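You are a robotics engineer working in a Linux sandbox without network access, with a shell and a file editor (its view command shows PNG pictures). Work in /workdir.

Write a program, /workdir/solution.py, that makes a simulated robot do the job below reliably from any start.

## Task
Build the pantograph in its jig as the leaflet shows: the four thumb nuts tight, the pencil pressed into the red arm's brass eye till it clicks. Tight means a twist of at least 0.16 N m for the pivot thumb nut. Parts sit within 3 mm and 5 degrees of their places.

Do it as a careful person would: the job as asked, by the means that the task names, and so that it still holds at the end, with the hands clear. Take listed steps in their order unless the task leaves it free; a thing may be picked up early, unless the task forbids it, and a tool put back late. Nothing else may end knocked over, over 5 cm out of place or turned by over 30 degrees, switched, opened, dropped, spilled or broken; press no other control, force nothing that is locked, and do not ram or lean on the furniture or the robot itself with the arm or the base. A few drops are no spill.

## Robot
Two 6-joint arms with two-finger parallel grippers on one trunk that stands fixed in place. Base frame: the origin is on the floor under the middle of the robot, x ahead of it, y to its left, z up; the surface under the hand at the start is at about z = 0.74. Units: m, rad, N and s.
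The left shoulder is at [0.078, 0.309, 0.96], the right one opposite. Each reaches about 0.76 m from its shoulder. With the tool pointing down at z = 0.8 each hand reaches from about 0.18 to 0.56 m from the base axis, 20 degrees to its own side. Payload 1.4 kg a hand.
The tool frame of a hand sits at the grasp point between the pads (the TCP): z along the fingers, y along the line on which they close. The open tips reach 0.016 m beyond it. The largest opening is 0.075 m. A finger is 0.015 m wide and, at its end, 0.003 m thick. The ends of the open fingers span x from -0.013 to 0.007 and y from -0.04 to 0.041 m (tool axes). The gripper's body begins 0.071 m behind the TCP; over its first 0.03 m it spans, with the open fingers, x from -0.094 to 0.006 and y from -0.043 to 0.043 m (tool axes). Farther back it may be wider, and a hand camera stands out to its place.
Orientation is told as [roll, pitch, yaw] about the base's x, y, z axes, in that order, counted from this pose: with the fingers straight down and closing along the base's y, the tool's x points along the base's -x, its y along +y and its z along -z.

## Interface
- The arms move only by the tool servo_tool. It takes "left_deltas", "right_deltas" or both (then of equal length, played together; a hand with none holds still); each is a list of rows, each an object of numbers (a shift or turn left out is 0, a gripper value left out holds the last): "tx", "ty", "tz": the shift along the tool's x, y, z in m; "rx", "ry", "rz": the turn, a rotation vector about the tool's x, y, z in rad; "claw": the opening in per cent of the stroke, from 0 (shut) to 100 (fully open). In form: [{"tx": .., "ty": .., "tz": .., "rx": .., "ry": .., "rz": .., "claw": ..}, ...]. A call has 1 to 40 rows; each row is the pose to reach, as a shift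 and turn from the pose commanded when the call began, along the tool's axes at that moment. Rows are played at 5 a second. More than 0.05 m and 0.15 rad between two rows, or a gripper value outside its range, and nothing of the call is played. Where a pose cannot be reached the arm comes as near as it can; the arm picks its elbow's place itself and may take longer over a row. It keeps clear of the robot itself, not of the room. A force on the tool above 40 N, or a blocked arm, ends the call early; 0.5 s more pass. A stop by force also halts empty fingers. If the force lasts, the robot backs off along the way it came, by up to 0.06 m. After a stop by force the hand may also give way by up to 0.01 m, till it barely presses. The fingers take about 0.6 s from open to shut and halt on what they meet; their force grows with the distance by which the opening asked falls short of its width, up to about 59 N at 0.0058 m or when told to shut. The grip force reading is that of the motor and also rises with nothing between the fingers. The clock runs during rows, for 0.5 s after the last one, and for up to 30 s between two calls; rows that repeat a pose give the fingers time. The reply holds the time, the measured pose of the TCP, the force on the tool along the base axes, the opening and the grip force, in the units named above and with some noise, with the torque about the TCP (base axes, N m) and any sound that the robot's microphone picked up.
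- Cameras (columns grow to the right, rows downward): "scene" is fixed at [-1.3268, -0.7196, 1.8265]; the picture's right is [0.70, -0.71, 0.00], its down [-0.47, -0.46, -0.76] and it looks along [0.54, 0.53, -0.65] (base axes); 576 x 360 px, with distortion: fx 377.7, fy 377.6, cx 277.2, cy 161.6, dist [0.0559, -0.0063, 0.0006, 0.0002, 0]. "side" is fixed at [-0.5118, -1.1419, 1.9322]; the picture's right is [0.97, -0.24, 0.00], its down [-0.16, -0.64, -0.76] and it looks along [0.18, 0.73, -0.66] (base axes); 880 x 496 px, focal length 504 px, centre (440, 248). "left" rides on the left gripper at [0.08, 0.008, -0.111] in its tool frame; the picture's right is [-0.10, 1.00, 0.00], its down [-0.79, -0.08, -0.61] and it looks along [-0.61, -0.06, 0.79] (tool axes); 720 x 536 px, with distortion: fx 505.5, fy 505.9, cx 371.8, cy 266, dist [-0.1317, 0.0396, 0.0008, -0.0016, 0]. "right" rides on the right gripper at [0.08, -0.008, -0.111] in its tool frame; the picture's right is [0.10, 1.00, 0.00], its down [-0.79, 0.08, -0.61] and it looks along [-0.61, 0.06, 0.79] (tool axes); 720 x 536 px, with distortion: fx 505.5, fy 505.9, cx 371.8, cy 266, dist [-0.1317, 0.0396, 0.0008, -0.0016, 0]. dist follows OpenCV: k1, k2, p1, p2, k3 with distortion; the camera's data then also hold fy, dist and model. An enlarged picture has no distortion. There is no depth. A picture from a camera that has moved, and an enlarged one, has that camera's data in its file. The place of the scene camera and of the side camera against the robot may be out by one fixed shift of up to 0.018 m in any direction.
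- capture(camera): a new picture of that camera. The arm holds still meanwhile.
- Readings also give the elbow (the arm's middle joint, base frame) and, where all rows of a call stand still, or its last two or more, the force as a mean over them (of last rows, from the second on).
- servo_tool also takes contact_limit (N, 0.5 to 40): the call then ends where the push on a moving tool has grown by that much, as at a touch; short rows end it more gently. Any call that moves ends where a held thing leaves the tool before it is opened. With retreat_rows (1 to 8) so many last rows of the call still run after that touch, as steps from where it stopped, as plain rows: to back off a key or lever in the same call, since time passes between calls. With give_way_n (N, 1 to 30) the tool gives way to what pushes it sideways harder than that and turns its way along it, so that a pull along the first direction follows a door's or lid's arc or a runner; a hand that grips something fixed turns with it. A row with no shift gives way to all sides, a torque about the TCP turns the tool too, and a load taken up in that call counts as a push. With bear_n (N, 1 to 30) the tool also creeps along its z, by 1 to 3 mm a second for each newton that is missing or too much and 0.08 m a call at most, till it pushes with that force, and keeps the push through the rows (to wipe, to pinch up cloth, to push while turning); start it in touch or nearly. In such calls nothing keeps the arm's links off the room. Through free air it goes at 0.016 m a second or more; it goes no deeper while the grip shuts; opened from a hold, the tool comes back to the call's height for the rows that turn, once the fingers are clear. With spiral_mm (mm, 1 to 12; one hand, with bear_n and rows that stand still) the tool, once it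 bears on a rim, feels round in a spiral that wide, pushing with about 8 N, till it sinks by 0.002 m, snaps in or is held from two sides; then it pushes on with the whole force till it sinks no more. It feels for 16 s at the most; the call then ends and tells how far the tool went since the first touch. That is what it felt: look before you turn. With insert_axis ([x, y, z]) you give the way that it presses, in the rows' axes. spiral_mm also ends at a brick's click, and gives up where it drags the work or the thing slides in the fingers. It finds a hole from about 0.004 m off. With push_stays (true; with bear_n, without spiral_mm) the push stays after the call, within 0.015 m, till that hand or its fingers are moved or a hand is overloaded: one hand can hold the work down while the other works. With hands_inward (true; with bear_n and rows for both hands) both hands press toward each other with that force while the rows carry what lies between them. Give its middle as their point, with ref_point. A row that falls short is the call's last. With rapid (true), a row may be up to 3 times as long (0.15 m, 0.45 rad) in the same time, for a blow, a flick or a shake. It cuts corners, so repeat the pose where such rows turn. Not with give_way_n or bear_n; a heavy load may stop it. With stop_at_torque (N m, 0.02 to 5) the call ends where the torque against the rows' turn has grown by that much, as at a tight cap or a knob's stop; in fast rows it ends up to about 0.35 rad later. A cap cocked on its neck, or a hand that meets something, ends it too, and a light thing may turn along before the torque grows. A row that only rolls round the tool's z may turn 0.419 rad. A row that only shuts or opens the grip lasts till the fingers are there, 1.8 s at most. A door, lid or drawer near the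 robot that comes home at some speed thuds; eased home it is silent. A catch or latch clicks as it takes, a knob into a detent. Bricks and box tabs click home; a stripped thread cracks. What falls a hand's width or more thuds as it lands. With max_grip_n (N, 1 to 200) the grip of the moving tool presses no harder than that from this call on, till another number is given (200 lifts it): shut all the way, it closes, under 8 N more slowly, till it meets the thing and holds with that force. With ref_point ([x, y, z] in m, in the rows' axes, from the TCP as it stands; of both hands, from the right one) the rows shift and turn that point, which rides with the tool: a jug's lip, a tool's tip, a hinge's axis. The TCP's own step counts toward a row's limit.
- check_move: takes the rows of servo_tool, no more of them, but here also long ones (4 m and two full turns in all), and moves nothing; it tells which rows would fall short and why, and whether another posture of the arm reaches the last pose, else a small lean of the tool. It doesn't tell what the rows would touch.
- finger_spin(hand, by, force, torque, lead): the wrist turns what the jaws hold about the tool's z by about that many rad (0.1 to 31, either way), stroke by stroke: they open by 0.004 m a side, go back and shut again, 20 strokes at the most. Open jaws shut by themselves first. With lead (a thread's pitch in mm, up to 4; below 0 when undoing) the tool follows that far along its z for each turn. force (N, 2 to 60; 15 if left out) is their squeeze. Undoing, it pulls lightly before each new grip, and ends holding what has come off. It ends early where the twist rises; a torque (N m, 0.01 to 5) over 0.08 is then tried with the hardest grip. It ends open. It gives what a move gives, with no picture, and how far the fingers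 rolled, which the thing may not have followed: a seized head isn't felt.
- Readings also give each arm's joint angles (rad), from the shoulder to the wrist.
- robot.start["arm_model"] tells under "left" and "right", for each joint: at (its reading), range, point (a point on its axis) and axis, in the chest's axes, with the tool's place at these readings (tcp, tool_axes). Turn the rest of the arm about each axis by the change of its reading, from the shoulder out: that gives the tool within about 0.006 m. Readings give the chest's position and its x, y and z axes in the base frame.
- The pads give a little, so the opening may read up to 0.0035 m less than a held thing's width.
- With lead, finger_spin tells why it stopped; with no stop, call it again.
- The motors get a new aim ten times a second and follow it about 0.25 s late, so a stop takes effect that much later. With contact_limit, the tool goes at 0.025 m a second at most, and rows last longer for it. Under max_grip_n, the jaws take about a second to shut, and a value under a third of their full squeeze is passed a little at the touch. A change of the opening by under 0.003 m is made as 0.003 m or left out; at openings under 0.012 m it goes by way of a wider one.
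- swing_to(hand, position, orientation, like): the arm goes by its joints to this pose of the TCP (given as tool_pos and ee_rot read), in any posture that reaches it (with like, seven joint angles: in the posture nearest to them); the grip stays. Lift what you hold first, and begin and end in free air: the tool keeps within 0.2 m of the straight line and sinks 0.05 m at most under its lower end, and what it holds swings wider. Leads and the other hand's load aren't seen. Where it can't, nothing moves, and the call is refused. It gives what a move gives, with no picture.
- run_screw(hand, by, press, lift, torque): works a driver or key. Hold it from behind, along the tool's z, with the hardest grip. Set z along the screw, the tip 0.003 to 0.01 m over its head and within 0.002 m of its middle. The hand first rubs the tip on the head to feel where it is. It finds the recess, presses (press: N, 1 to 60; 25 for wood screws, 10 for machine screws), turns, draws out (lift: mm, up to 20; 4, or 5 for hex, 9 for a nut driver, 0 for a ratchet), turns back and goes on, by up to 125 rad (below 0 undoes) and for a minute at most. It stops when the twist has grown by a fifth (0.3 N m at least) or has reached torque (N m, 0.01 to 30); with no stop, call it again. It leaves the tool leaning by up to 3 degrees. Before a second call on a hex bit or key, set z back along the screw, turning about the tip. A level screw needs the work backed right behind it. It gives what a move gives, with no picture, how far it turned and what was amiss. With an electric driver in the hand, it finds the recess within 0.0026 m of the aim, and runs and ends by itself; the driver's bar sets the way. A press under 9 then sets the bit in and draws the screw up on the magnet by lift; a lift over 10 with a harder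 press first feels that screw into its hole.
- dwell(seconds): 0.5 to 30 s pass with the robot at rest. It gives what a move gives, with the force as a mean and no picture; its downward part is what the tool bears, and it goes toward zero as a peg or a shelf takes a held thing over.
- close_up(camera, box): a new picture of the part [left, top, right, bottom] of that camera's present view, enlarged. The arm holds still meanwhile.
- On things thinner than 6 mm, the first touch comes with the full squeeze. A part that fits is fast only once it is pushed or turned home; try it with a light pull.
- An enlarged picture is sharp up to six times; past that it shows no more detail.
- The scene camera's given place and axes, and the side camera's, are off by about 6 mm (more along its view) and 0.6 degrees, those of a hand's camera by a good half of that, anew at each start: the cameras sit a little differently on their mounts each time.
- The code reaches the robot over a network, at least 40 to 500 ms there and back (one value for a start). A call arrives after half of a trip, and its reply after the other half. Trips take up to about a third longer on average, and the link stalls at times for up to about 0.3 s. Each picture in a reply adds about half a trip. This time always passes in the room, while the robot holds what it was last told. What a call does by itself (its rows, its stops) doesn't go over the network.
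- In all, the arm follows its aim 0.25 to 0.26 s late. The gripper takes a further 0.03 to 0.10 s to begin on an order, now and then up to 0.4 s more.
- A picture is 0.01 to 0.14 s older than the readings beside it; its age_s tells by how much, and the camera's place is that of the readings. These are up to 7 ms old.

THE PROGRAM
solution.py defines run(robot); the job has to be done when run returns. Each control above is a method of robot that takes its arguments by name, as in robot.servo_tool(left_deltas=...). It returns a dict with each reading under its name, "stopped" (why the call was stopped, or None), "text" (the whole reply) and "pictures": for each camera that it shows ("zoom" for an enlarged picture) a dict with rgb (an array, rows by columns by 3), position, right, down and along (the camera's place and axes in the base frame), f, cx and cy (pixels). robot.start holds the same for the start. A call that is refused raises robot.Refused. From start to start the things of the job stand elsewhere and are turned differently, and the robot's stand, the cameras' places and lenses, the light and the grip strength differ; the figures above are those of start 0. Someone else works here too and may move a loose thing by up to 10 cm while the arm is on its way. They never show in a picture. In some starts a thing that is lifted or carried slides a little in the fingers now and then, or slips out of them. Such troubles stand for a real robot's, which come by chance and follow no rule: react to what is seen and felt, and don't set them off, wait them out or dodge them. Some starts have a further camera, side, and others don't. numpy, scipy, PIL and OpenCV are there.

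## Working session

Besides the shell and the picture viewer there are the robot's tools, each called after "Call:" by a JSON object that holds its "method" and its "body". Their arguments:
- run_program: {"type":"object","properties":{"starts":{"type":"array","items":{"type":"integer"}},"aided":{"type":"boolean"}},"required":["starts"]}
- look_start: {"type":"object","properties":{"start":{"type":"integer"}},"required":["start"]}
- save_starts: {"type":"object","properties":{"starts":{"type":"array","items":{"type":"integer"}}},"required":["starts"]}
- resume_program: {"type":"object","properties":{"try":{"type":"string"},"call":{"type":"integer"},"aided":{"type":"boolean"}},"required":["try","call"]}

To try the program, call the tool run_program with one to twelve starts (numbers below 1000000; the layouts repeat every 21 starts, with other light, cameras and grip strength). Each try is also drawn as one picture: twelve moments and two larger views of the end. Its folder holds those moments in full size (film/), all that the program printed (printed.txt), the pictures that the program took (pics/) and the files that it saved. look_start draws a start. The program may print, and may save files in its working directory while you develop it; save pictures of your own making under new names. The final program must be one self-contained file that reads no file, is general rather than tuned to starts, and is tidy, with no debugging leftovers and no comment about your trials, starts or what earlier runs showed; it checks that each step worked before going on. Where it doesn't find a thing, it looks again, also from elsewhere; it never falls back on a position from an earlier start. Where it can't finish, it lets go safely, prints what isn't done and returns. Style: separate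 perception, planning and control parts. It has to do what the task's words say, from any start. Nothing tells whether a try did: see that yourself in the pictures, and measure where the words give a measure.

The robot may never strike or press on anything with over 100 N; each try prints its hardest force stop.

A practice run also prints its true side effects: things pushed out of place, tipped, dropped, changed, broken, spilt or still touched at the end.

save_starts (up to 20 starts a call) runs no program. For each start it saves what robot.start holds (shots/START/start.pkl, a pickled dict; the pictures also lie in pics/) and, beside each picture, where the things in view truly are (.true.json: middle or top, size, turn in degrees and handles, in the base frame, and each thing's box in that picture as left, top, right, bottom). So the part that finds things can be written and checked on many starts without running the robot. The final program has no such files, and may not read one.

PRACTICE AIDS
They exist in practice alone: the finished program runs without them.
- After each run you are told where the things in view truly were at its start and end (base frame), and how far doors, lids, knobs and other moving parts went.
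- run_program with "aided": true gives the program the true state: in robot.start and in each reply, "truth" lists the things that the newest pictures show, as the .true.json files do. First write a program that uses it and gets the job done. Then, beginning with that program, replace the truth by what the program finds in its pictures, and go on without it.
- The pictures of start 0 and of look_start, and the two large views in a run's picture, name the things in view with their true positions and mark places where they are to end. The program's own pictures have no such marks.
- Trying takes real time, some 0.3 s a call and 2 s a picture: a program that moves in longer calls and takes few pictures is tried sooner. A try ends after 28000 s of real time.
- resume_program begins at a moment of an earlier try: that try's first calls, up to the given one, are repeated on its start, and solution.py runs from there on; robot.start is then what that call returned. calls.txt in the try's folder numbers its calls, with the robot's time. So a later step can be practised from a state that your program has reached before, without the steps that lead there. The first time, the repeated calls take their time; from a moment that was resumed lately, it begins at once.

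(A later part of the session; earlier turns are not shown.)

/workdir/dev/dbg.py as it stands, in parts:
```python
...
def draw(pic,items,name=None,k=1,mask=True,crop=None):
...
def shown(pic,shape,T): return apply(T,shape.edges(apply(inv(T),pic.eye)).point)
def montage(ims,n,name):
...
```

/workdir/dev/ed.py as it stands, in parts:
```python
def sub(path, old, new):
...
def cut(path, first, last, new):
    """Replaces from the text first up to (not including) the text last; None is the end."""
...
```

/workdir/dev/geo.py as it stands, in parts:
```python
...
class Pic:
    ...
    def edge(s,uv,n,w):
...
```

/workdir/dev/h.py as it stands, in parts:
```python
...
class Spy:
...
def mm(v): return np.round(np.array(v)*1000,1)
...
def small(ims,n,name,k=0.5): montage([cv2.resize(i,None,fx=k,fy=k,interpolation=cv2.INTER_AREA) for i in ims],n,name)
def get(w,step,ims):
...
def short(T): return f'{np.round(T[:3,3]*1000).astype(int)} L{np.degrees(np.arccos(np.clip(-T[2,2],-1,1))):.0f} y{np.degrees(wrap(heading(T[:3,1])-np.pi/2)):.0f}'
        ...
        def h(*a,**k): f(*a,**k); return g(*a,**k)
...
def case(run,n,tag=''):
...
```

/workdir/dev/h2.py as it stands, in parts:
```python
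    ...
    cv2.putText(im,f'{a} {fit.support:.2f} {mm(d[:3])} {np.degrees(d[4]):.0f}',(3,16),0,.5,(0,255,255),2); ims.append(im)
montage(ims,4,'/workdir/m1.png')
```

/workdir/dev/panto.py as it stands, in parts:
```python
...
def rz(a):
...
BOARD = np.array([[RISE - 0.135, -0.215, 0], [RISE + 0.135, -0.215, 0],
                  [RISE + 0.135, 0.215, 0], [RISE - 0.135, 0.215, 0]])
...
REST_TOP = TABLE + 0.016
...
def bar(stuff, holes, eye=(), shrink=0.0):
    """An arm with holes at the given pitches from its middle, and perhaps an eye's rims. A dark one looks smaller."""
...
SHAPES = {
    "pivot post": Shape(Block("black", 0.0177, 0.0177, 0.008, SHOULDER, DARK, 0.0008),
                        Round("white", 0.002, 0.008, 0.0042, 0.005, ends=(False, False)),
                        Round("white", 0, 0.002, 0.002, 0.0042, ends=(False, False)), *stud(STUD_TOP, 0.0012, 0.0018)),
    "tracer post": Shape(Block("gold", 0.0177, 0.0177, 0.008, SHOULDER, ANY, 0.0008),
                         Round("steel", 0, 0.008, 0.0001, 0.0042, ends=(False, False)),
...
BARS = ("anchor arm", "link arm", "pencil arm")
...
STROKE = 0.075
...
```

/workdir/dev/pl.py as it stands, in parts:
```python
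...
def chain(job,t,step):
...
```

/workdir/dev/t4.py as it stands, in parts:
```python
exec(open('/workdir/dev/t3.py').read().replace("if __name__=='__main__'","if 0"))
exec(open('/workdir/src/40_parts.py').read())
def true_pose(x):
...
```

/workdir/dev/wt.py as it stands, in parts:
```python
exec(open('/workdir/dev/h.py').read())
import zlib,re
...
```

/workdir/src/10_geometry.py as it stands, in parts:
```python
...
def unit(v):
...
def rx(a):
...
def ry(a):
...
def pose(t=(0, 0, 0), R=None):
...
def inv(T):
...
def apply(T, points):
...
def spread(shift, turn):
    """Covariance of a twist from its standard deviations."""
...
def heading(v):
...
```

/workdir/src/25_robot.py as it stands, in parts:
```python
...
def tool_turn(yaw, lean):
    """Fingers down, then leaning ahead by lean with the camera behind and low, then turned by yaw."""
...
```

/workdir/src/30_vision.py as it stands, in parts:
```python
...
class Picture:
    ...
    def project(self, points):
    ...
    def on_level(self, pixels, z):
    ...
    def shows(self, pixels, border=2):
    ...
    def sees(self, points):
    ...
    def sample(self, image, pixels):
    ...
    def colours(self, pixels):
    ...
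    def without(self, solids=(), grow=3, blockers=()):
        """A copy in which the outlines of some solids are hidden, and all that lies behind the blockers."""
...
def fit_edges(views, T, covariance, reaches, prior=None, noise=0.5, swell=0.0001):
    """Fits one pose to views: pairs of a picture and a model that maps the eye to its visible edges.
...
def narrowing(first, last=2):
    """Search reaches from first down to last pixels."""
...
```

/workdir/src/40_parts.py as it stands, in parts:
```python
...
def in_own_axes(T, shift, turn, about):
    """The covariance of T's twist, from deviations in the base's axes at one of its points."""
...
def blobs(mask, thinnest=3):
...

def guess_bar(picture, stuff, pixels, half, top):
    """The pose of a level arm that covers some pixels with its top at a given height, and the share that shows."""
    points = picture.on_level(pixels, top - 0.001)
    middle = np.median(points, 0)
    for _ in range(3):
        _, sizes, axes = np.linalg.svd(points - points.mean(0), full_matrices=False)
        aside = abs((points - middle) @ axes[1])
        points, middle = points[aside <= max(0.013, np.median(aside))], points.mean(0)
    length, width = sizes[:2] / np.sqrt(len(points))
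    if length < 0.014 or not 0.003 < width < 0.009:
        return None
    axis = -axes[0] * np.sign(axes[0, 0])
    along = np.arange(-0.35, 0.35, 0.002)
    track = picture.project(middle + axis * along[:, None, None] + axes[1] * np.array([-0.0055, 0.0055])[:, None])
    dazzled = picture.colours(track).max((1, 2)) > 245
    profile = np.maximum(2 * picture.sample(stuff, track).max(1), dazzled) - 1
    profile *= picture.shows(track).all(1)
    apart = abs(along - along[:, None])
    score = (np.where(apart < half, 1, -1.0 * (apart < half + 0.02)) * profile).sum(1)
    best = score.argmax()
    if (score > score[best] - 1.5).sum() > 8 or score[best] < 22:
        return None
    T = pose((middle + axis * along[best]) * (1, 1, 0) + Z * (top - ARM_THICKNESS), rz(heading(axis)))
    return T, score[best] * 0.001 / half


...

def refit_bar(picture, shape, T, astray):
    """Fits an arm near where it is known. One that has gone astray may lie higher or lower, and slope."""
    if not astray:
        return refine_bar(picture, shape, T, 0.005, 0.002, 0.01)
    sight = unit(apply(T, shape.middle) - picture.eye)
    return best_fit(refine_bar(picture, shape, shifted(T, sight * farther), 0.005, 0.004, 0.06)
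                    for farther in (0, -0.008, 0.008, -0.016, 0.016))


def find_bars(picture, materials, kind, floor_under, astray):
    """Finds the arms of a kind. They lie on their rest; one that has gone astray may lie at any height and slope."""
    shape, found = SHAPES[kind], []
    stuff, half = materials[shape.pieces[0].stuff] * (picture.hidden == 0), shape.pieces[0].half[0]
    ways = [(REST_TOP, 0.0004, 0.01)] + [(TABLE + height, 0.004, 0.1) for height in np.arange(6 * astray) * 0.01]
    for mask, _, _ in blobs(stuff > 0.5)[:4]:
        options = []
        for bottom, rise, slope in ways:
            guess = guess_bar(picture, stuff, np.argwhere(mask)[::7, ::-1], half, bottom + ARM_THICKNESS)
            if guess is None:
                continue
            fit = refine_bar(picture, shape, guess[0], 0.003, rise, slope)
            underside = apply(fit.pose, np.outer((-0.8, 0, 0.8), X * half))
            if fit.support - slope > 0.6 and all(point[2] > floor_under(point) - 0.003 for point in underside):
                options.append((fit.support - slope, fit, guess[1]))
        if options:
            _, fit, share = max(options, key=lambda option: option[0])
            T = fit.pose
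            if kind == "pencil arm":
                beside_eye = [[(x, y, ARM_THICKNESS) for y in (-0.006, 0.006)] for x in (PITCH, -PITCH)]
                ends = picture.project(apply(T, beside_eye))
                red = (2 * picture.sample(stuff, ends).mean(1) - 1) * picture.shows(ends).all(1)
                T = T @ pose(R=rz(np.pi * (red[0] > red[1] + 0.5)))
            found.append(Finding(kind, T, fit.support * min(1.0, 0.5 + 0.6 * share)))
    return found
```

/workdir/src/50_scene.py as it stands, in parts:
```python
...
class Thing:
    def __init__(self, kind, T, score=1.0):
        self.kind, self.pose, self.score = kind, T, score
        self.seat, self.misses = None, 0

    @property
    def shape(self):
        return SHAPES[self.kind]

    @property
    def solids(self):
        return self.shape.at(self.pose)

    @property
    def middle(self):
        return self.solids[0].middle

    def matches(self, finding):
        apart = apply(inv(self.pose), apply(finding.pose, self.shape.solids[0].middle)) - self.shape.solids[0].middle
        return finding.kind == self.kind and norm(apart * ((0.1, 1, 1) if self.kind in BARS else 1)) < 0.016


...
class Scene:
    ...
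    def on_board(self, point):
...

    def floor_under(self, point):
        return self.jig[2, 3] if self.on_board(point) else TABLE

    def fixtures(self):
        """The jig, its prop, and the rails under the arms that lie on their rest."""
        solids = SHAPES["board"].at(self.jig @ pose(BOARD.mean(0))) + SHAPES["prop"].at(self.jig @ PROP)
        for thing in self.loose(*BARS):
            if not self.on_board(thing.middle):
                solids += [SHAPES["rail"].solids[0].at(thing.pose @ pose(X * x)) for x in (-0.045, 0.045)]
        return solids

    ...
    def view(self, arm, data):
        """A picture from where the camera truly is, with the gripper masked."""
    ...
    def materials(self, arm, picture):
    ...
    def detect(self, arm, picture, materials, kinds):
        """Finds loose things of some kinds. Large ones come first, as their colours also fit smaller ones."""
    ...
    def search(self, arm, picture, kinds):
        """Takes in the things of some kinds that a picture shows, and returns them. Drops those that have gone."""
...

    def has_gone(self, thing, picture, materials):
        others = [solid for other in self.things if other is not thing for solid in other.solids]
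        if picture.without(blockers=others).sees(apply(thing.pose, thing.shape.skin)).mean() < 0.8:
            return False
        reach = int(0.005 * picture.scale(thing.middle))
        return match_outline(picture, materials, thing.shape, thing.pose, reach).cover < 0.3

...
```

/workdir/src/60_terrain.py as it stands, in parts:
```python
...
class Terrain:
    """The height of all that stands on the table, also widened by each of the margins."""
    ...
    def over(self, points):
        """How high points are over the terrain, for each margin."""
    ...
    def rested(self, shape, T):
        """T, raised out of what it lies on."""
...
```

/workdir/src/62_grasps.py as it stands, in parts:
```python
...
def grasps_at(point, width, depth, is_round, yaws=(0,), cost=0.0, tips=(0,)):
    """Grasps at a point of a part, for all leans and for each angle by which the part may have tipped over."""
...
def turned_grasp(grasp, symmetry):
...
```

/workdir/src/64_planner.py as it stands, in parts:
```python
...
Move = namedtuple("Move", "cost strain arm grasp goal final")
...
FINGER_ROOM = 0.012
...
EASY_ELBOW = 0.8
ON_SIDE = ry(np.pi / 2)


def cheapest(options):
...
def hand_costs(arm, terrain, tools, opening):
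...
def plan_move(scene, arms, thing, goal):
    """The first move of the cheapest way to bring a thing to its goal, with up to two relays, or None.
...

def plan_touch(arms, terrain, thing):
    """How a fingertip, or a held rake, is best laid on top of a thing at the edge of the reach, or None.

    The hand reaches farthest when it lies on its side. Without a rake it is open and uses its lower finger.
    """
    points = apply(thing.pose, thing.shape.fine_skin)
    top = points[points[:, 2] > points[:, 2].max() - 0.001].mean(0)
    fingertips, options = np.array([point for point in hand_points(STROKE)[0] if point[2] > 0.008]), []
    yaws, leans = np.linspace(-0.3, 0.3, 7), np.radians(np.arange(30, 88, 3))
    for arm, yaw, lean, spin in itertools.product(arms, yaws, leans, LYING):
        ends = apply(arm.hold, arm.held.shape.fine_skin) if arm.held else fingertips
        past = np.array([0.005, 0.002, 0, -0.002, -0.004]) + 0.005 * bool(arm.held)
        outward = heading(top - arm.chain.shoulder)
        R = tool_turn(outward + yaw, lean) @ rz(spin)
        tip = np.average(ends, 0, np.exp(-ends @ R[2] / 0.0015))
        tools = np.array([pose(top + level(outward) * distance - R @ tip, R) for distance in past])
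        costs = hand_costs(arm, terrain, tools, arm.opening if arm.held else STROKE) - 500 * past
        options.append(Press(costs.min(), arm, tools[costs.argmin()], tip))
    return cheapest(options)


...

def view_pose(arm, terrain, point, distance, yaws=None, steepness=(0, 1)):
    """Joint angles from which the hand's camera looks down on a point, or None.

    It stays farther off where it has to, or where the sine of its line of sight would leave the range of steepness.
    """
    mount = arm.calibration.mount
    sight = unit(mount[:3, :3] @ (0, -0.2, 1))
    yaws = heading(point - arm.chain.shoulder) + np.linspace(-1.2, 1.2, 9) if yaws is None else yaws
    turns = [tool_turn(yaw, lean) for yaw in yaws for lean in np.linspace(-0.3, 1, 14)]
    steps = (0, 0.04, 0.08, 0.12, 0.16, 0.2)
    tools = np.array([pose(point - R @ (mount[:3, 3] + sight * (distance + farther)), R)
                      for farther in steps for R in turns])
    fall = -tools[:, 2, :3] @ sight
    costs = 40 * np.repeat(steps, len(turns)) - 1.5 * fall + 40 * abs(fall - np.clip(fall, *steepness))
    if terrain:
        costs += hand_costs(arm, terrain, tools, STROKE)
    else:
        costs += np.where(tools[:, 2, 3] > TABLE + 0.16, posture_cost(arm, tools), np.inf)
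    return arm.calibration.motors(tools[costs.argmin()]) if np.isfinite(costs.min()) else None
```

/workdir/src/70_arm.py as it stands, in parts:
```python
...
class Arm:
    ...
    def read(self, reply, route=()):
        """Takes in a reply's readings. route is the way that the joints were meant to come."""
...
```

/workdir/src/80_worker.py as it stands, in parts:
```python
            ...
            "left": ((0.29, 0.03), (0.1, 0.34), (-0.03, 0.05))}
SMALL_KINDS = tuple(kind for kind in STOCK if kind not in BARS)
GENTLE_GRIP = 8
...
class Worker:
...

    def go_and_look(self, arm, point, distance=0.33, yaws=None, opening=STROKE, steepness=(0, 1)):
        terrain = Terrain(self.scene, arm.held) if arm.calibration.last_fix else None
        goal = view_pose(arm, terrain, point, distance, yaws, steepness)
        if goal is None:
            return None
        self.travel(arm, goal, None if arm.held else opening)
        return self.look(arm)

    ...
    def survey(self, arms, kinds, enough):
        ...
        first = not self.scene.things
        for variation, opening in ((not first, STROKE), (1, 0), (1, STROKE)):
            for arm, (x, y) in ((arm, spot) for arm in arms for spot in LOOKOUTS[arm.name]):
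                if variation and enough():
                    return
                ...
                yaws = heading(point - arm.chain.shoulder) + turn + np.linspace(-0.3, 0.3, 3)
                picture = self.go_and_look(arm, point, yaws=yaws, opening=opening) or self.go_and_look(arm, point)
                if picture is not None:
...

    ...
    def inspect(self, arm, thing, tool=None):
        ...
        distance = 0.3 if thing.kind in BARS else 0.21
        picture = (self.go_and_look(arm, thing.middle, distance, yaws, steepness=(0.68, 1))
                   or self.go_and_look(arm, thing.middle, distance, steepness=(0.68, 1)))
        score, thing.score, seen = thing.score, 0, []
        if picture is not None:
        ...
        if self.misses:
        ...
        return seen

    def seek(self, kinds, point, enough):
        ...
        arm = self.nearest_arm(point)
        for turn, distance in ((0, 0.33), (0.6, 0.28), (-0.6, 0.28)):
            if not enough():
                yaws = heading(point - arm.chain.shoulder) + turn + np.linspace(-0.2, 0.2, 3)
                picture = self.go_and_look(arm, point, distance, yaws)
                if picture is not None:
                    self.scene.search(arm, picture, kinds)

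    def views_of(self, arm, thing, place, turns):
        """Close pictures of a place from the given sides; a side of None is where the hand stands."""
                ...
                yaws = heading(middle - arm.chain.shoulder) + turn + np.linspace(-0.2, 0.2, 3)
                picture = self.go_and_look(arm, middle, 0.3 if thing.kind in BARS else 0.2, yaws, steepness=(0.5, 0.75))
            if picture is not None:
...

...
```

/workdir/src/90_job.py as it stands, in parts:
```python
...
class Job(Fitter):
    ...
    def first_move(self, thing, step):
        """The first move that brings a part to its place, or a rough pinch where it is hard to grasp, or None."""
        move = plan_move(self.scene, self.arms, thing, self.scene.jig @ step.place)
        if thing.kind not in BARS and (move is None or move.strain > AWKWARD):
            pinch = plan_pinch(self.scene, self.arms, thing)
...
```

```bash
cd /workdir; cat > dev/t1.py <<'E'
exec(open('/workdir/dev/h.py').read())
ims=[]
P=np.array([0.500,0.272,0.749])
for n in (385,387,389,391,393,395,417,419,421):
    c=case('058_start94',n,'search')
    u=c.pic.project(P); 
    if not c.pic.shows(u): print(n,'out'); continue
    im=c.pic.rgb[...,::-1]
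    x,y=np.clip(u.astype(int),(150,150),(570,386))
    im=cv2.resize(im[y-150:y+150,x-150:x+150][::-1,::-1],(600,600),interpolation=cv2.INTER_CUBIC); cv2.putText(im,str(n),(5,20),0,0.6,(255,0,255),2); ims.append(im)
montage(ims[:6],3,'/workdir/m1.png')
E
python dev/t1.py; cat dev/dbg.py
```

```text
417 out
419 out
421 out
import pickle, json, glob, time, sys, os
np.set_printoptions(precision=1,suppress=True,linewidth=170)
def draw(pic,items,name=None,k=1,mask=True,crop=None):
    im=pic.rgb[...,::-1].copy()
    if mask:
        c,_=cv2.findContours(pic.hidden,cv2.RETR_LIST,cv2.CHAIN_APPROX_NONE); cv2.drawContours(im,c,-1,(255,0,255),1)
    im=cv2.resize(im,None,fx=k,fy=k,interpolation=cv2.INTER_CUBIC)
    for pts,col in items:
        for u,v in (pic.project(pts)+.5)*k-.5:
            if abs(u)<9000 and abs(v)<9000: cv2.circle(im,(int(u*16),int(v*16)),16,col,-1,cv2.LINE_AA,4)
    if crop is not None:
        u,v=(pic.project(crop[0])*k).astype(int); w=crop[1]; im=np.pad(im,((w,w),(w,w),(0,0))); u=np.clip(u,0,im.shape[1]-2*w); v=np.clip(v,0,im.shape[0]-2*w); im=im[v:v+2*w,u:u+2*w]
    im=im[::-1,::-1].copy()
    if name: cv2.imwrite(name,im)
    return im
def shown(pic,shape,T): return apply(T,shape.edges(apply(inv(T),pic.eye)).point)
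def montage(ims,n,name):
    h=max(i.shape[0] for i in ims); w=max(i.shape[1] for i in ims)
    ims=[np.pad(i,((0,h-i.shape[0]),(0,w-i.shape[1]),(0,0))) for i in ims]
    while len(ims)%n: ims.append(ims[0]*0)
    cv2.imwrite(name,np.vstack([np.hstack(ims[i:i+n]) for i in range(0,len(ims),n)]))
def truth(s):
    seen=[]
    for f in glob.glob(f'/workdir/shots/{s}/pics/*.true.json'):
        for x in json.load(open(f))['things']:
            if not any(x['centre']==y['centre'] and x['name']==y['name'] for y in seen): seen.append(x)
    return seen
```

View /workdir/m1.png

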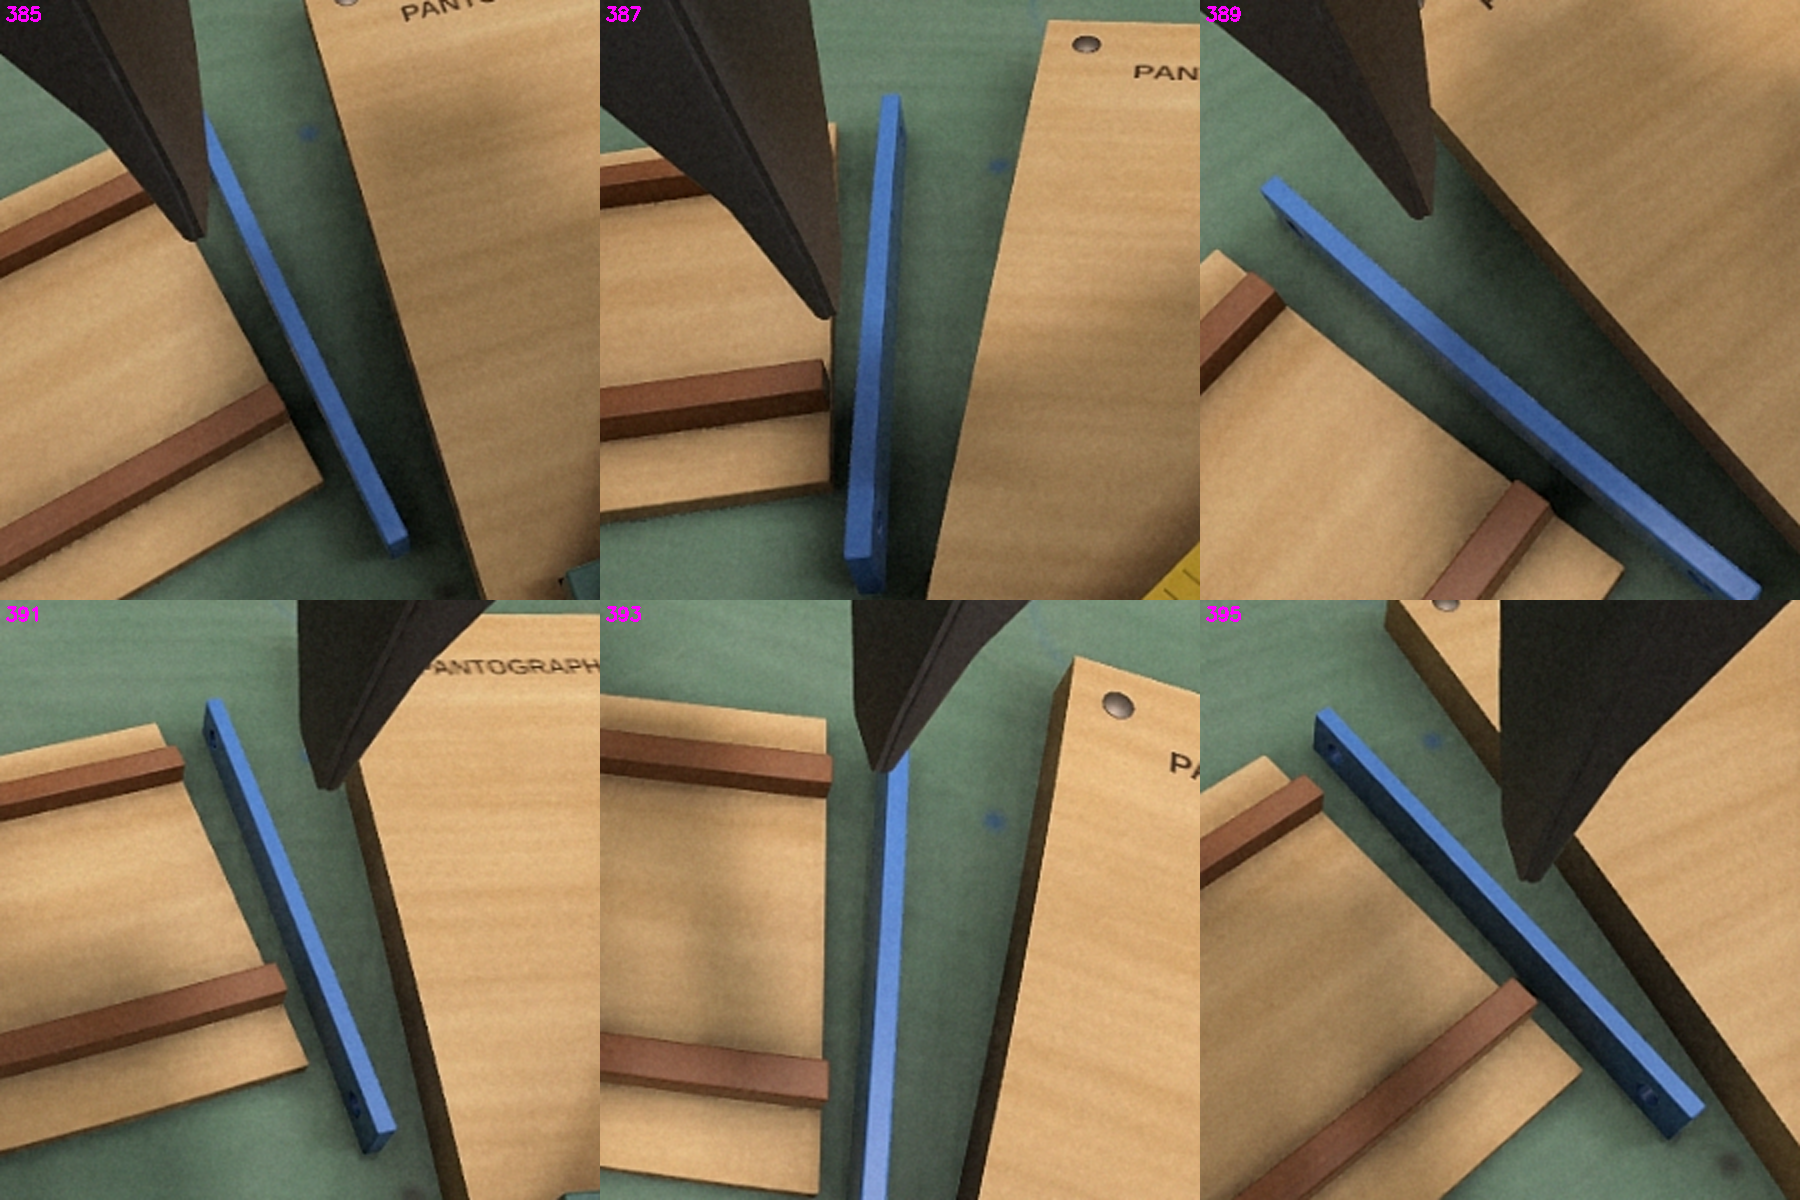

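```bash
cd /workdir; cat dev/ed.py; cat > dev/t2.py <<'E'
exec(open('/workdir/dev/h.py').read())
c=case('058_start111',143,'search'); arm=c.arm; S=c.scene
terrain=Terrain(S)
print('eye',c.pic.eye, apply(S.jig,BOARD))
mount=arm.calibration.mount
sight = unit(mount[:3, :3] @ (0, -0.2, 1))
for point in ([0.70,-0.15,0.749],[0.71,0.0,0.749],[0.70,0.1,0.749],[0.65,-0.1,0.749]):
  point=np.array(point)
  for spin in (0,1.0,-1.0,1.5,-1.5,1.9,-1.9):
    yaws=heading(point-arm.chain.shoulder)+np.linspace(-1.2,1.2,9)
    turns=[tool_turn(y,l)@rz(spin) for y in yaws for l in np.linspace(-0.3,1,14)]
    steps=(0,0.04,0.08,0.12)
    tools=np.array([pose(point-R@(mount[:3,3]+sight*(0.21+f)),R) for f in steps for R in turns])
    costs=hand_costs(arm,terrain,tools,STROKE)
    fall=-tools[:,2,:3]@sight
    ok=np.isfinite(costs)
    if ok.any():
        k=np.argmax(fall*ok); print(point*1000,spin,'elev',round(np.degrees(np.arcsin(fall[k]))),'cost',round(costs[k],1),short(tools[k]),steps[k//len(turns)], mm((tools[k]@mount)[:3,3]))
E
python dev/t2.py
```

```text
def sub(path, old, new):
    path='/workdir/src/'+path; s=open(path).read()
    assert s.count(old)==1, (path, s.count(old), old)
    open(path,'w').write(s.replace(old,new))
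def cut(path, first, last, new):
    """Replaces from the text first up to (not including) the text last; None is the end."""
    path='/workdir/src/'+path; s=open(path).read()
    assert s.count(first)==1, (path, s.count(first), first)
    a=s.index(first); b=len(s) if last is None else s.index(last,a+1)
    open(path,'w').write(s[:a]+new+s[b:])
eye [ 0.5 -0.2  1. ] [[ 0.4 -0.2  0.8]
 [ 0.7 -0.2  0.8]
 [ 0.7  0.3  0.8]
 [ 0.4  0.2  0.8]]
[ 700. -150.  749.] 0 elev 41 cost 0.5 [ 572 -185  894] L23 y13 0.12 [ 460.3 -220.9  964.5]
[ 700. -150.  749.] 1.0 elev 46 cost 1.8 [ 582 -124  904] L23 y-42 0.12 [480.2 -83.3 985.9]
[ 700. -150.  749.] -1.0 elev 44 cost 0.9 [ 640 -191  841] L29 y67 0.04 [ 574.8 -280.9  921.3]
[ 700. -150.  749.] 1.5 elev 49 cost 1.9 [ 663 -135  817] L29 y-89 0 [602.7 -51.  906.6]
[ 700. -150.  749.] -1.5 elev 52 cost 1.3 [ 674 -180  816] L29 y116 0 [ 671.3 -275.   915.3]
[ 700. -150.  749.] 1.9 elev 57 cost 1.0 [ 665 -146  819] L29 y-98 0 [609.8 -77.9 924.4]
[ 700. -150.  749.] -1.9 elev 61 cost 1.3 [ 670 -169  819] L29 y124 0 [ 664.6 -245.6  932.6]
[710.   0. 749.] 0 elev 29 cost 1.9 [599 -55 845] L34 y25 0.08 [ 486.  -117.2  891. ]
[710.   0. 749.] 1.0 elev 36 cost 1.8 [596 -10 856] L34 y-27 0.08 [474.6   2.7 918.3]
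[710.   0. 749.] -1.0 elev 39 cost 0.8 [589 -75 884] L34 y60 0.12 [ 507.1 -158.7  955.3]
[710.   0. 749.] 1.5 elev 44 cost 2.5 [609   6 868] L34 y-60 0.08 [507.4  46.4 951.2]
[710.   0. 749.] -1.5 elev 48 cost 1.1 [ 643 -103  902] L34 y110 0.12 [ 622.8 -201.7  995.2]
[710.   0. 749.] 1.9 elev 53 cost 3.5 [623  11 879] L34 y-88 0.08 [546.4  62.6 980.1]
[710.   0. 749.] -1.9 elev 57 cost 3.7 [660 -90 916] L34 y137 0.12 [ 659.9 -170.2 1027.3]
[700. 100. 749.] 0 elev 24 cost 0.8 [538  52 848] L40 y15 0.12 [411.6   8.9 881.1]
[700. 100. 749.] 1.0 elev 31 cost 0.7 [545  65 865] L40 y-18 0.12 [418.6  59.8 916.6]
[700. 100. 749.] -1.0 elev 34 cost 1.3 [577   7 870] L40 y65 0.12 [499.8 -88.  932. ]
[700. 100. 749.] 1.5 elev 40 cost 1.0 [558  88 884] L40 y-53 0.12 [445.9 111.7 959.3]
[700. 100. 749.] -1.5 elev 44 cost 1.3 [634 -19 891] L40 y117 0.12 [ 618.7 -123.7  977.6]
[700. 100. 749.] 1.9 elev 49 cost 1.4 [576  98 901] L40 y-82 0.12 [484.7 133.7 996.8]
[700. 100. 749.] -1.9 elev 49 cost 3.0 [653  37 836] L46 y148 0.04 [644.5 -53.9 938. ]
[ 650. -100.  749.] 0 elev 41 cost 0.5 [ 548 -106  868] L23 y2 0.08 [ 431.1 -118.4  938.3]
[ 650. -100.  749.] 1.0 elev 46 cost 2.7 [589 -77 846] L23 y-54 0.04 [497.1 -16.9 928.5]
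[ 650. -100.  749.] -1.0 elev 48 cost 2.2 [ 604 -144  847] L23 y74 0.04 [ 555.  -236.6  935.6]
[ 650. -100.  749.] 1.5 elev 53 cost 1.1 [619 -88 820] L23 y-84 0 [559.9 -10.4 916.2]
[ 650. -100.  749.] -1.5 elev 56 cost 1.1 [ 632 -128  820] L23 y122 0 [ 647.3 -217.2  923.2]
[ 650. -100.  749.] 1.9 elev 60 cost 0.9 [621 -97 822] L23 y-92 0 [570.1 -31.2 930.6]
[ 650. -100.  749.] -1.9 elev 64 cost 1.2 [ 629 -120  822] L23 y129 0 [ 641.6 -192.6  937.3]
```

```bash
cd /workdir; mkdir -p dev/v058; cp src/*.py dev/v058/; cat > dev/e1.py <<'E'
import sys; sys.path.insert(0,'/workdir/dev')
from ed import *
# --- things behind the board
sub('50_scene.py','''    def floor_under(self, point):''','''    def behind_board(self, point):
        x, y, _ = apply(inv(self.jig), point)
        return x > BOARD[2, 0] and abs(y) < BOARD[2, 1] + 0.02

    def floor_under(self, point):''')
sub('50_scene.py','''        others = [solid for other in self.things if other is not thing for solid in other.solids]
        if picture.without(blockers=others).sees(apply(thing.pose, thing.shape.skin)).mean() < 0.8:
            return False
''','''        if self.among_others(picture, thing).sees(apply(thing.pose, thing.shape.skin)).mean() < 0.8:
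            return False
''')
sub('50_scene.py','''        others = [solid for other in self.things if other is not thing for solid in other.solids]
        picture = picture.without(blockers=others + self.fixtures()[:1])
        if picture.sees(''','''        picture = self.among_others(picture, thing)
        if picture.sees(''')
sub('50_scene.py','''    def has_gone(self, thing, picture, materials):''','''    def among_others(self, picture, thing):
        """A picture in which the jig and all other things block the view."""
        others = [solid for other in self.things if other is not thing for solid in other.solids]
        return picture.without(blockers=others + self.fixtures()[:1])

    def has_gone(self, thing, picture, materials):''')
sub('64_planner.py','''def view_pose(arm, terrain, point, distance, yaws=None, steepness=(0, 1)):
    """Joint angles from which the hand's camera looks down on a point, or None.

    It stays farther off where it has to, or where the sine of its line of sight would leave the range of steepness.
    """''','''def view_pose(arm, terrain, point, distance, yaws=None, steepness=ANY_VIEW):
    """Joint angles from which the hand's camera looks down on a point, or None.

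    It stays farther off where it has to, or where the sine of its line of sight would leave the range of steepness.
    Far out, the camera gets overhead only if the hand is rolled over.
    """''')
sub('64_planner.py','''    turns = [tool_turn(yaw, lean) for yaw in yaws for lean in np.linspace(-0.3, 1, 14)]
''','''    spins = (0, -1.5, 1.5, -1.85, 1.85) if steepness == OVERHEAD else (0,)
    turns = [tool_turn(yaw, lean) @ rz(spin) for yaw in yaws for lean in np.linspace(-0.3, 1, 14) for spin in spins]
''')
sub('64_planner.py','''ON_SIDE = ry(np.pi / 2)
''','''ON_SIDE = ry(np.pi / 2)
ANY_VIEW, SLANTING, STEEP, OVERHEAD = (0, 1), (0.5, 0.75), (0.68, 1), (0.85, 1)
''')
sub('80_worker.py','opening=STROKE, steepness=(0, 1)):','opening=STROKE, steepness=ANY_VIEW):')
sub('80_worker.py','yaws, steepness=(0.5, 0.75))','yaws, steepness=SLANTING)')
sub('80_worker.py','''        for variation, opening in ((not first, STROKE), (1, 0), (1, STROKE)):
''','''        for variation, opening, steepness in ((not first, STROKE, ANY_VIEW), (1, 0, OVERHEAD), (1, STROKE, ANY_VIEW)):
''')
sub('80_worker.py','''self.go_and_look(arm, point, yaws=yaws, opening=opening) or''','''self.go_and_look(arm, point, 0.33, yaws, opening, steepness) or''')
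sub('80_worker.py','''        picture = (self.go_and_look(arm, thing.middle, distance, yaws, steepness=(0.68, 1))
                   or self.go_and_look(arm, thing.middle, distance, steepness=(0.68, 1)))
''','''        steepness = OVERHEAD if self.scene.behind_board(thing.middle) else STEEP
        picture = (self.go_and_look(arm, thing.middle, distance, yaws, steepness=steepness)
                   or self.go_and_look(arm, thing.middle, distance, steepness=steepness))
''')
sub('80_worker.py','''        for turn, distance in ((0, 0.33), (0.6, 0.28), (-0.6, 0.28)):
''','''        for turn, distance, steepness in SEEKING_VIEWS:
''')
sub('80_worker.py','''                picture = self.go_and_look(arm, point, distance, yaws)
                if picture is not None:
                    self.scene.search(arm, picture, kinds)

    def views_of''','''                picture = self.go_and_look(arm, point, distance, yaws, steepness=steepness)
                if picture is not None:
                    self.scene.search(arm, picture, kinds)

    def views_of''')
sub('80_worker.py','''SMALL_KINDS =''','''SEEKING_VIEWS = ((0, 0.33, ANY_VIEW), (0.6, 0.28, ANY_VIEW), (-0.6, 0.28, ANY_VIEW), (0, 0.28, OVERHEAD))
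SMALL_KINDS =''')

# --- arms that lie askew
cut('40_parts.py','def guess_bar(','def refit_bar(','''def guess_bar(picture, stuff, pixels, shape, bottom, roll):
    """The pose of a level arm, rolled about its length, that covers some pixels; and the share of it that shows."""
    half, wide, tall = abs(rx(roll)) @ shape.pieces[0].half
    points = picture.on_level(pixels, bottom + tall + 0.002)
    middle = np.median(points, 0)
    for _ in range(3):
        _, sizes, axes = np.linalg.svd(points - points.mean(0), full_matrices=False)
        aside = abs((points - middle) @ axes[1])
        points, middle = points[aside <= max(0.013, np.median(aside))], points.mean(0)
    length, width = sizes[:2] / np.sqrt(len(points))
    if length < 0.014 or not wide / 3 < width < 0.009:
        return None
    axis = -axes[0] * np.sign(axes[0, 0])
    along = np.arange(-0.35, 0.35, 0.002)
    track = picture.project(middle + axis * along[:, None, None] + np.outer((-0.62, 0.62), axes[1] * wide))
    dazzled = picture.colours(track).max((1, 2)) > 245
    profile = np.maximum(2 * picture.sample(stuff, track).max(1), dazzled) - 1
    profile *= picture.shows(track).all(1)
    apart = abs(along - along[:, None])
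    score = (np.where(apart < half, 1, -1.0 * (apart < half + 0.02)) * profile).sum(1)
    best = score.argmax()
    if (score > score[best] - 1.5).sum() > 8 or score[best] < 22:
        return None
    T = pose((middle + axis * along[best]) * (1, 1, 0) + Z * (bottom + tall), rz(heading(axis)) @ rx(roll))
    return T @ pose(-shape.middle), score[best] * 0.001 / half


def refine_bar(picture, shape, T, reach, rise, slope):
    covariance = in_own_axes(T, (0.01, 0.01, rise), (0, 0, 0.2), shape.middle)
    covariance += spread(0, (0.006 + 0.3 * slope + 0.15 * abs(T[2, 1]), slope, slope * abs(T[2, 1])))
    scale = picture.scale(T[:3, 3])
    return fit_edges([(picture, shape.edges)], T, covariance, narrowing(reach * scale, 3 * shape.roughness * scale))


''')
cut('40_parts.py','def find_bars(','''            T = fit.pose
            if kind == "pencil arm":''','''def find_bars(picture, materials, kind, floor_under, astray):
    """Finds the arms of a kind. They lie on their rest; one that has gone astray may lie anyhow, even on its edge."""
    shape, found = SHAPES[kind], []
    stuff, half = materials[shape.pieces[0].stuff] * (picture.hidden == 0), shape.pieces[0].half[0]
    ways = [(REST_TOP, 0, 0.0004, 0.01)]
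    if astray:
        ways += [(TABLE + 0.01 * k, roll, 0.004, 0.1) for roll in np.arange(-3, 4) * np.pi / 6
                 for k in range(3 if roll else 6)]
    for mask, _, _ in blobs(stuff > 0.5)[:4]:
        options = []
        for bottom, roll, rise, slope in ways:
            guess = guess_bar(picture, stuff, np.argwhere(mask)[::7, ::-1], shape, bottom, roll)
            if guess is None:
                continue
            fit = refine_bar(picture, shape, guess[0], 0.003, rise, slope)
            underside = apply(fit.pose, np.outer((-0.8, 0, 0.8), X * half))
            merit = fit.support - slope - 0.06 * bool(roll)
            if merit > 0.6 and all(point[2] > floor_under(point) - 0.003 for point in underside):
                options.append((merit, fit, guess[1]))
        if options:
            _, fit, share = max(options, key=lambda option: option[0])
''')
sub('50_scene.py','''    def matches(self, finding):''','''    @property
    def askew(self):
        """Whether it is an arm that stands on its edge or leans."""
        return self.kind in BARS and abs(self.pose[2, 1]) > 0.19

    def matches(self, finding):''')
sub('50_scene.py','''            if not self.on_board(thing.middle):
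                solids +=''','''            if not (self.on_board(thing.middle) or thing.askew):
                solids +=''')
sub('64_planner.py','''def plan_touch(arms, terrain, thing):''','''def plan_flattening(scene, arms, bar, rest):
    """How an arm that lies askew is pinched from above, and set on its rest so aslant that it falls flat. Or None."""
    terrain, options = Terrain(scene, bar), []
    start, sideways = terrain.rested(bar.shape, bar.pose), unit(np.cross(Z, bar.pose[:3, 0]))
    frame = pose(apply(start, bar.shape.middle), np.c_[start[:3, 0], sideways, np.cross(start[:3, 0], sideways)])
    width = 2 * abs(sideways @ start[:3, :3]) @ bar.shape.pieces[0].half
    grasps = [grasp for x in (-0.025, 0, 0.025) for grasp in grasps_at((x, 0, 0.003), width, 0.004, False, (0, np.pi))]
    tools = np.array([grasp.tool for grasp in grasps])
    over_rest = apply(rest, bar.shape.middle) * (1, 1, 0) + Z * (REST_TOP + 0.01)
    for arm, turn, tilt in itertools.product(arms, (0, np.pi), (-0.6, 0.6)):
        end = pose(over_rest, rz(heading(rest[:3, 0]) + turn) @ rx(tilt))
        strains, costs = (hand_costs(arm, terrain, T @ tools, width + FINGER_ROOM) for T in (frame, end))
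        best = (strains + costs).argmin()
        grasp = turned_grasp(grasps[best], inv(start) @ frame)._replace(rough=True)
        options.append(Move(strains[best] + costs[best], strains[best], arm, grasp, end @ inv(frame) @ start, False))
    return cheapest(options)


def plan_touch(arms, terrain, thing):''')
sub('90_job.py','''        move = plan_move(self.scene, self.arms, thing, self.scene.jig @ step.place)
        if thing.kind not in BARS and''','''        if thing.askew:
            return plan_flattening(self.scene, self.arms, thing, self.rests[thing.kind])
        move = plan_move(self.scene, self.arms, thing, self.scene.jig @ step.place)
        if thing.kind not in BARS and''')
E
python dev/e1.py; grep -n "origins" src/*.py; cat src/10_geometry.py | sed -n 1,110p
```

```text
src/80_worker.py:41:        self.scene, self.origins = Scene(), {}
src/80_worker.py:205:        if thing.kind not in self.origins or not self.scene.on_board(thing.middle):
src/80_worker.py:206:            self.origins[thing.kind.removesuffix(" in stand")] = thing.pose
src/90_job.py:287:            goal = self.origins[arm.held.kind]
"""Builds the pantograph in its jig, as the leaflet shows.

Perception fits edge models of the jig and the parts to the hand cameras' pictures, and learns from the jig
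where each hand truly is. Planning chooses the hand, the grasp and the way for each part. Control moves the
soft arms and fits the parts. The job, at the end, goes through the leaflet and checks each step.
"""

import contextlib
import copy
import functools
import itertools
from collections import Counter, namedtuple

import cv2
import numpy as np
from scipy.spatial import ConvexHull
from scipy.spatial.transform import Rotation

# ----------------------------------------------------------------------------
# Geometry. Poses are 4 x 4 matrices, twists are (shift, turn) in a pose's own axes.
# ----------------------------------------------------------------------------

X, Y, Z = np.eye(3)
DOWN = np.diag([-1.0, 1.0, -1.0])


def unit(v):
    v = np.asarray(v, float)
    return v / (np.linalg.norm(v, axis=-1, keepdims=True) + 1e-12)


def norm(v):
    return float(np.linalg.norm(v))


def wrap(angle, period=2 * np.pi):
    return (angle + period / 2) % period - period / 2


def rot(vector):
    return cv2.Rodrigues(np.asarray(vector, float))[0]


def rotvec(R):
    return Rotation.from_matrix(R).as_rotvec()


def rx(a):
    c, s = np.cos(a), np.sin(a)
    return np.array([[1, 0, 0], [0, c, -s], [0, s, c]])


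def ry(a):
    c, s = np.cos(a), np.sin(a)
    return np.array([[c, 0, s], [0, 1, 0], [-s, 0, c]])


def rz(a):
    c, s = np.cos(a), np.sin(a)
    return np.array([[c, -s, 0], [s, c, 0], [0, 0, 1]])


def pose(t=(0, 0, 0), R=None):
    T = np.eye(4)
    T[:3, 3] = t
    if R is not None:
        T[:3, :3] = R
    return T


def inv(T):
    return pose(-T[:3, :3].T @ T[:3, 3], T[:3, :3].T)


def apply(T, points):
    return np.asarray(points, float) @ T[:3, :3].T + T[:3, 3]


def shifted(T, shift):
    return pose(T[:3, 3] + shift, T[:3, :3])


def turned(T, vector, about):
    """T turned by a rotation vector about a point, both in the outer frame."""
    R = rot(vector)
    return pose(about + R @ (T[:3, 3] - about), R @ T[:3, :3])


def between(start, end, share):
    turn = rotvec(end[:3, :3] @ start[:3, :3].T)
    return pose(start[:3, 3] + (end - start)[:3, 3] * share, rot(turn * share) @ start[:3, :3])


def from_twist(twist):
    return pose(twist[:3], rot(twist[3:]))


def to_twist(T):
    return np.r_[T[:3, 3], rotvec(T[:3, :3])]


def adjoint(T):
    """Carries twists from T's own axes to the outer frame."""
    R = T[:3, :3]
    return np.block([[R, np.cross(T[:3, 3], R.T).T], [np.zeros((3, 3)), R]])


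def spread(shift, turn):
    """Covariance of a twist from its standard deviations."""
    return np.diag(np.r_[np.ones(3) * shift, np.ones(3) * turn] ** 2)
```

```bash
cd /workdir; cat > dev/e2.py <<'E'
import sys; sys.path.insert(0,'/workdir/dev')
from ed import *
sub('90_job.py','self.rests[thing.kind])','self.origins.get(thing.kind, thing.pose))')
sub('80_worker.py','if thing.kind not in self.origins or not self.scene.on_board(thing.middle):','if thing.kind not in self.origins or not (self.scene.on_board(thing.middle) or thing.askew):')
sub('64_planner.py','''    over_rest = apply(rest, bar.shape.middle) * (1, 1, 0) + Z * (REST_TOP + 0.01)
''','')
sub('64_planner.py','end = pose(over_rest, rz(','end = pose(rest[:3, 3] + Z * 0.011, rz(')
E
python dev/e2.py; python dev/build.py; cat > dev/t3.py <<'E'
exec(open('/workdir/dev/h.py').read())
ims=[]
for n in (385,387,389,391,393,395,397,399,401):
    c=case('058_start94',n,'search'); t0=time.time()
    mat=c.scene.materials(c.arm,c.pic)
    found=c.scene.detect(c.arm,c.pic,mat,BARS)
    print(n,round(time.time()-t0,1),[(f.kind,round(f.score,2),mm(apply(f.pose,SHAPES[f.kind].middle)),round(np.degrees(heading(f.pose[:3,0]))),np.round(f.pose[2,:3]*100)) for f in found])
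    ims.append(draw(c.pic,[(shown(c.pic,SHAPES[f.kind],f.pose),(0,0,255)) for f in found]))
    for f in found:
        t=Thing(f.kind,f.pose); 
        if t.askew:
            c.scene.things.append(t); t0=time.time()
            m=plan_flattening(c.scene,c.job.arms,t,c.job.origins[t.kind]); c.scene.things.remove(t)
            print('   ',round(time.time()-t0,1),m and (m.arm.name,round(m.cost,1),round(m.grasp.width,4),short(t.pose@m.grasp.tool),short(m.goal@m.grasp.tool)))
small(ims[:6],3,'/workdir/m1.png',0.8)
E
python dev/t3.py
```

```text
385 0.1 [('link arm', 0.99, array([499.5, 276.5, 748.4]), -168, array([   5., -100.,    1.]))]
    0.1 ('left', np.float64(0.3), np.float64(0.0062), '[497 276 761] L7 y12', '[492 359 776] L36 y16')
387 0.2 [('link arm', 0.84, array([495.1, 273.4, 759.2]), -168, array([  2., 100.,   3.]))]
    0.1 ('left', np.float64(0.3), np.float64(0.0066), '[517 278 772] L9 y12', '[516 366 776] L36 y16')
389 0.1 [('link arm', 0.8, array([505. , 276. , 747.1]), -168, array([ -1.,  99., -17.]))]
    0.1 ('left', np.float64(0.3), np.float64(0.0089), '[526 281 760] L11 y12', '[516 366 776] L36 y16')
391 0.2 [('link arm', 0.97, array([497.3, 278.3, 755.1]), -169, array([   5., -100.,    3.]))]
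    0.1 ('left', np.float64(0.3), np.float64(0.0064), '[472 273 770] L3 y11', '[469 353 777] L34 y16')
393 0.0 []
395 0.3 [('link arm', 0.98, array([499.8, 276.9, 749.4]), -168, array([   1., -100.,    2.]))]
    0.1 ('left', np.float64(0.3), np.float64(0.0064), '[522 282 762] L10 y12', '[516 366 776] L36 y16')
397 0.1 []
399 0.3 [('link arm', 0.97, array([497.7, 274.3, 753.1]), -167, array([  3., 100.,   3.]))]
    0.1 ('left', np.float64(0.3), np.float64(0.0065), '[495 274 766] L8 y13', '[492 359 776] L36 y16')
401 0.0 []
```

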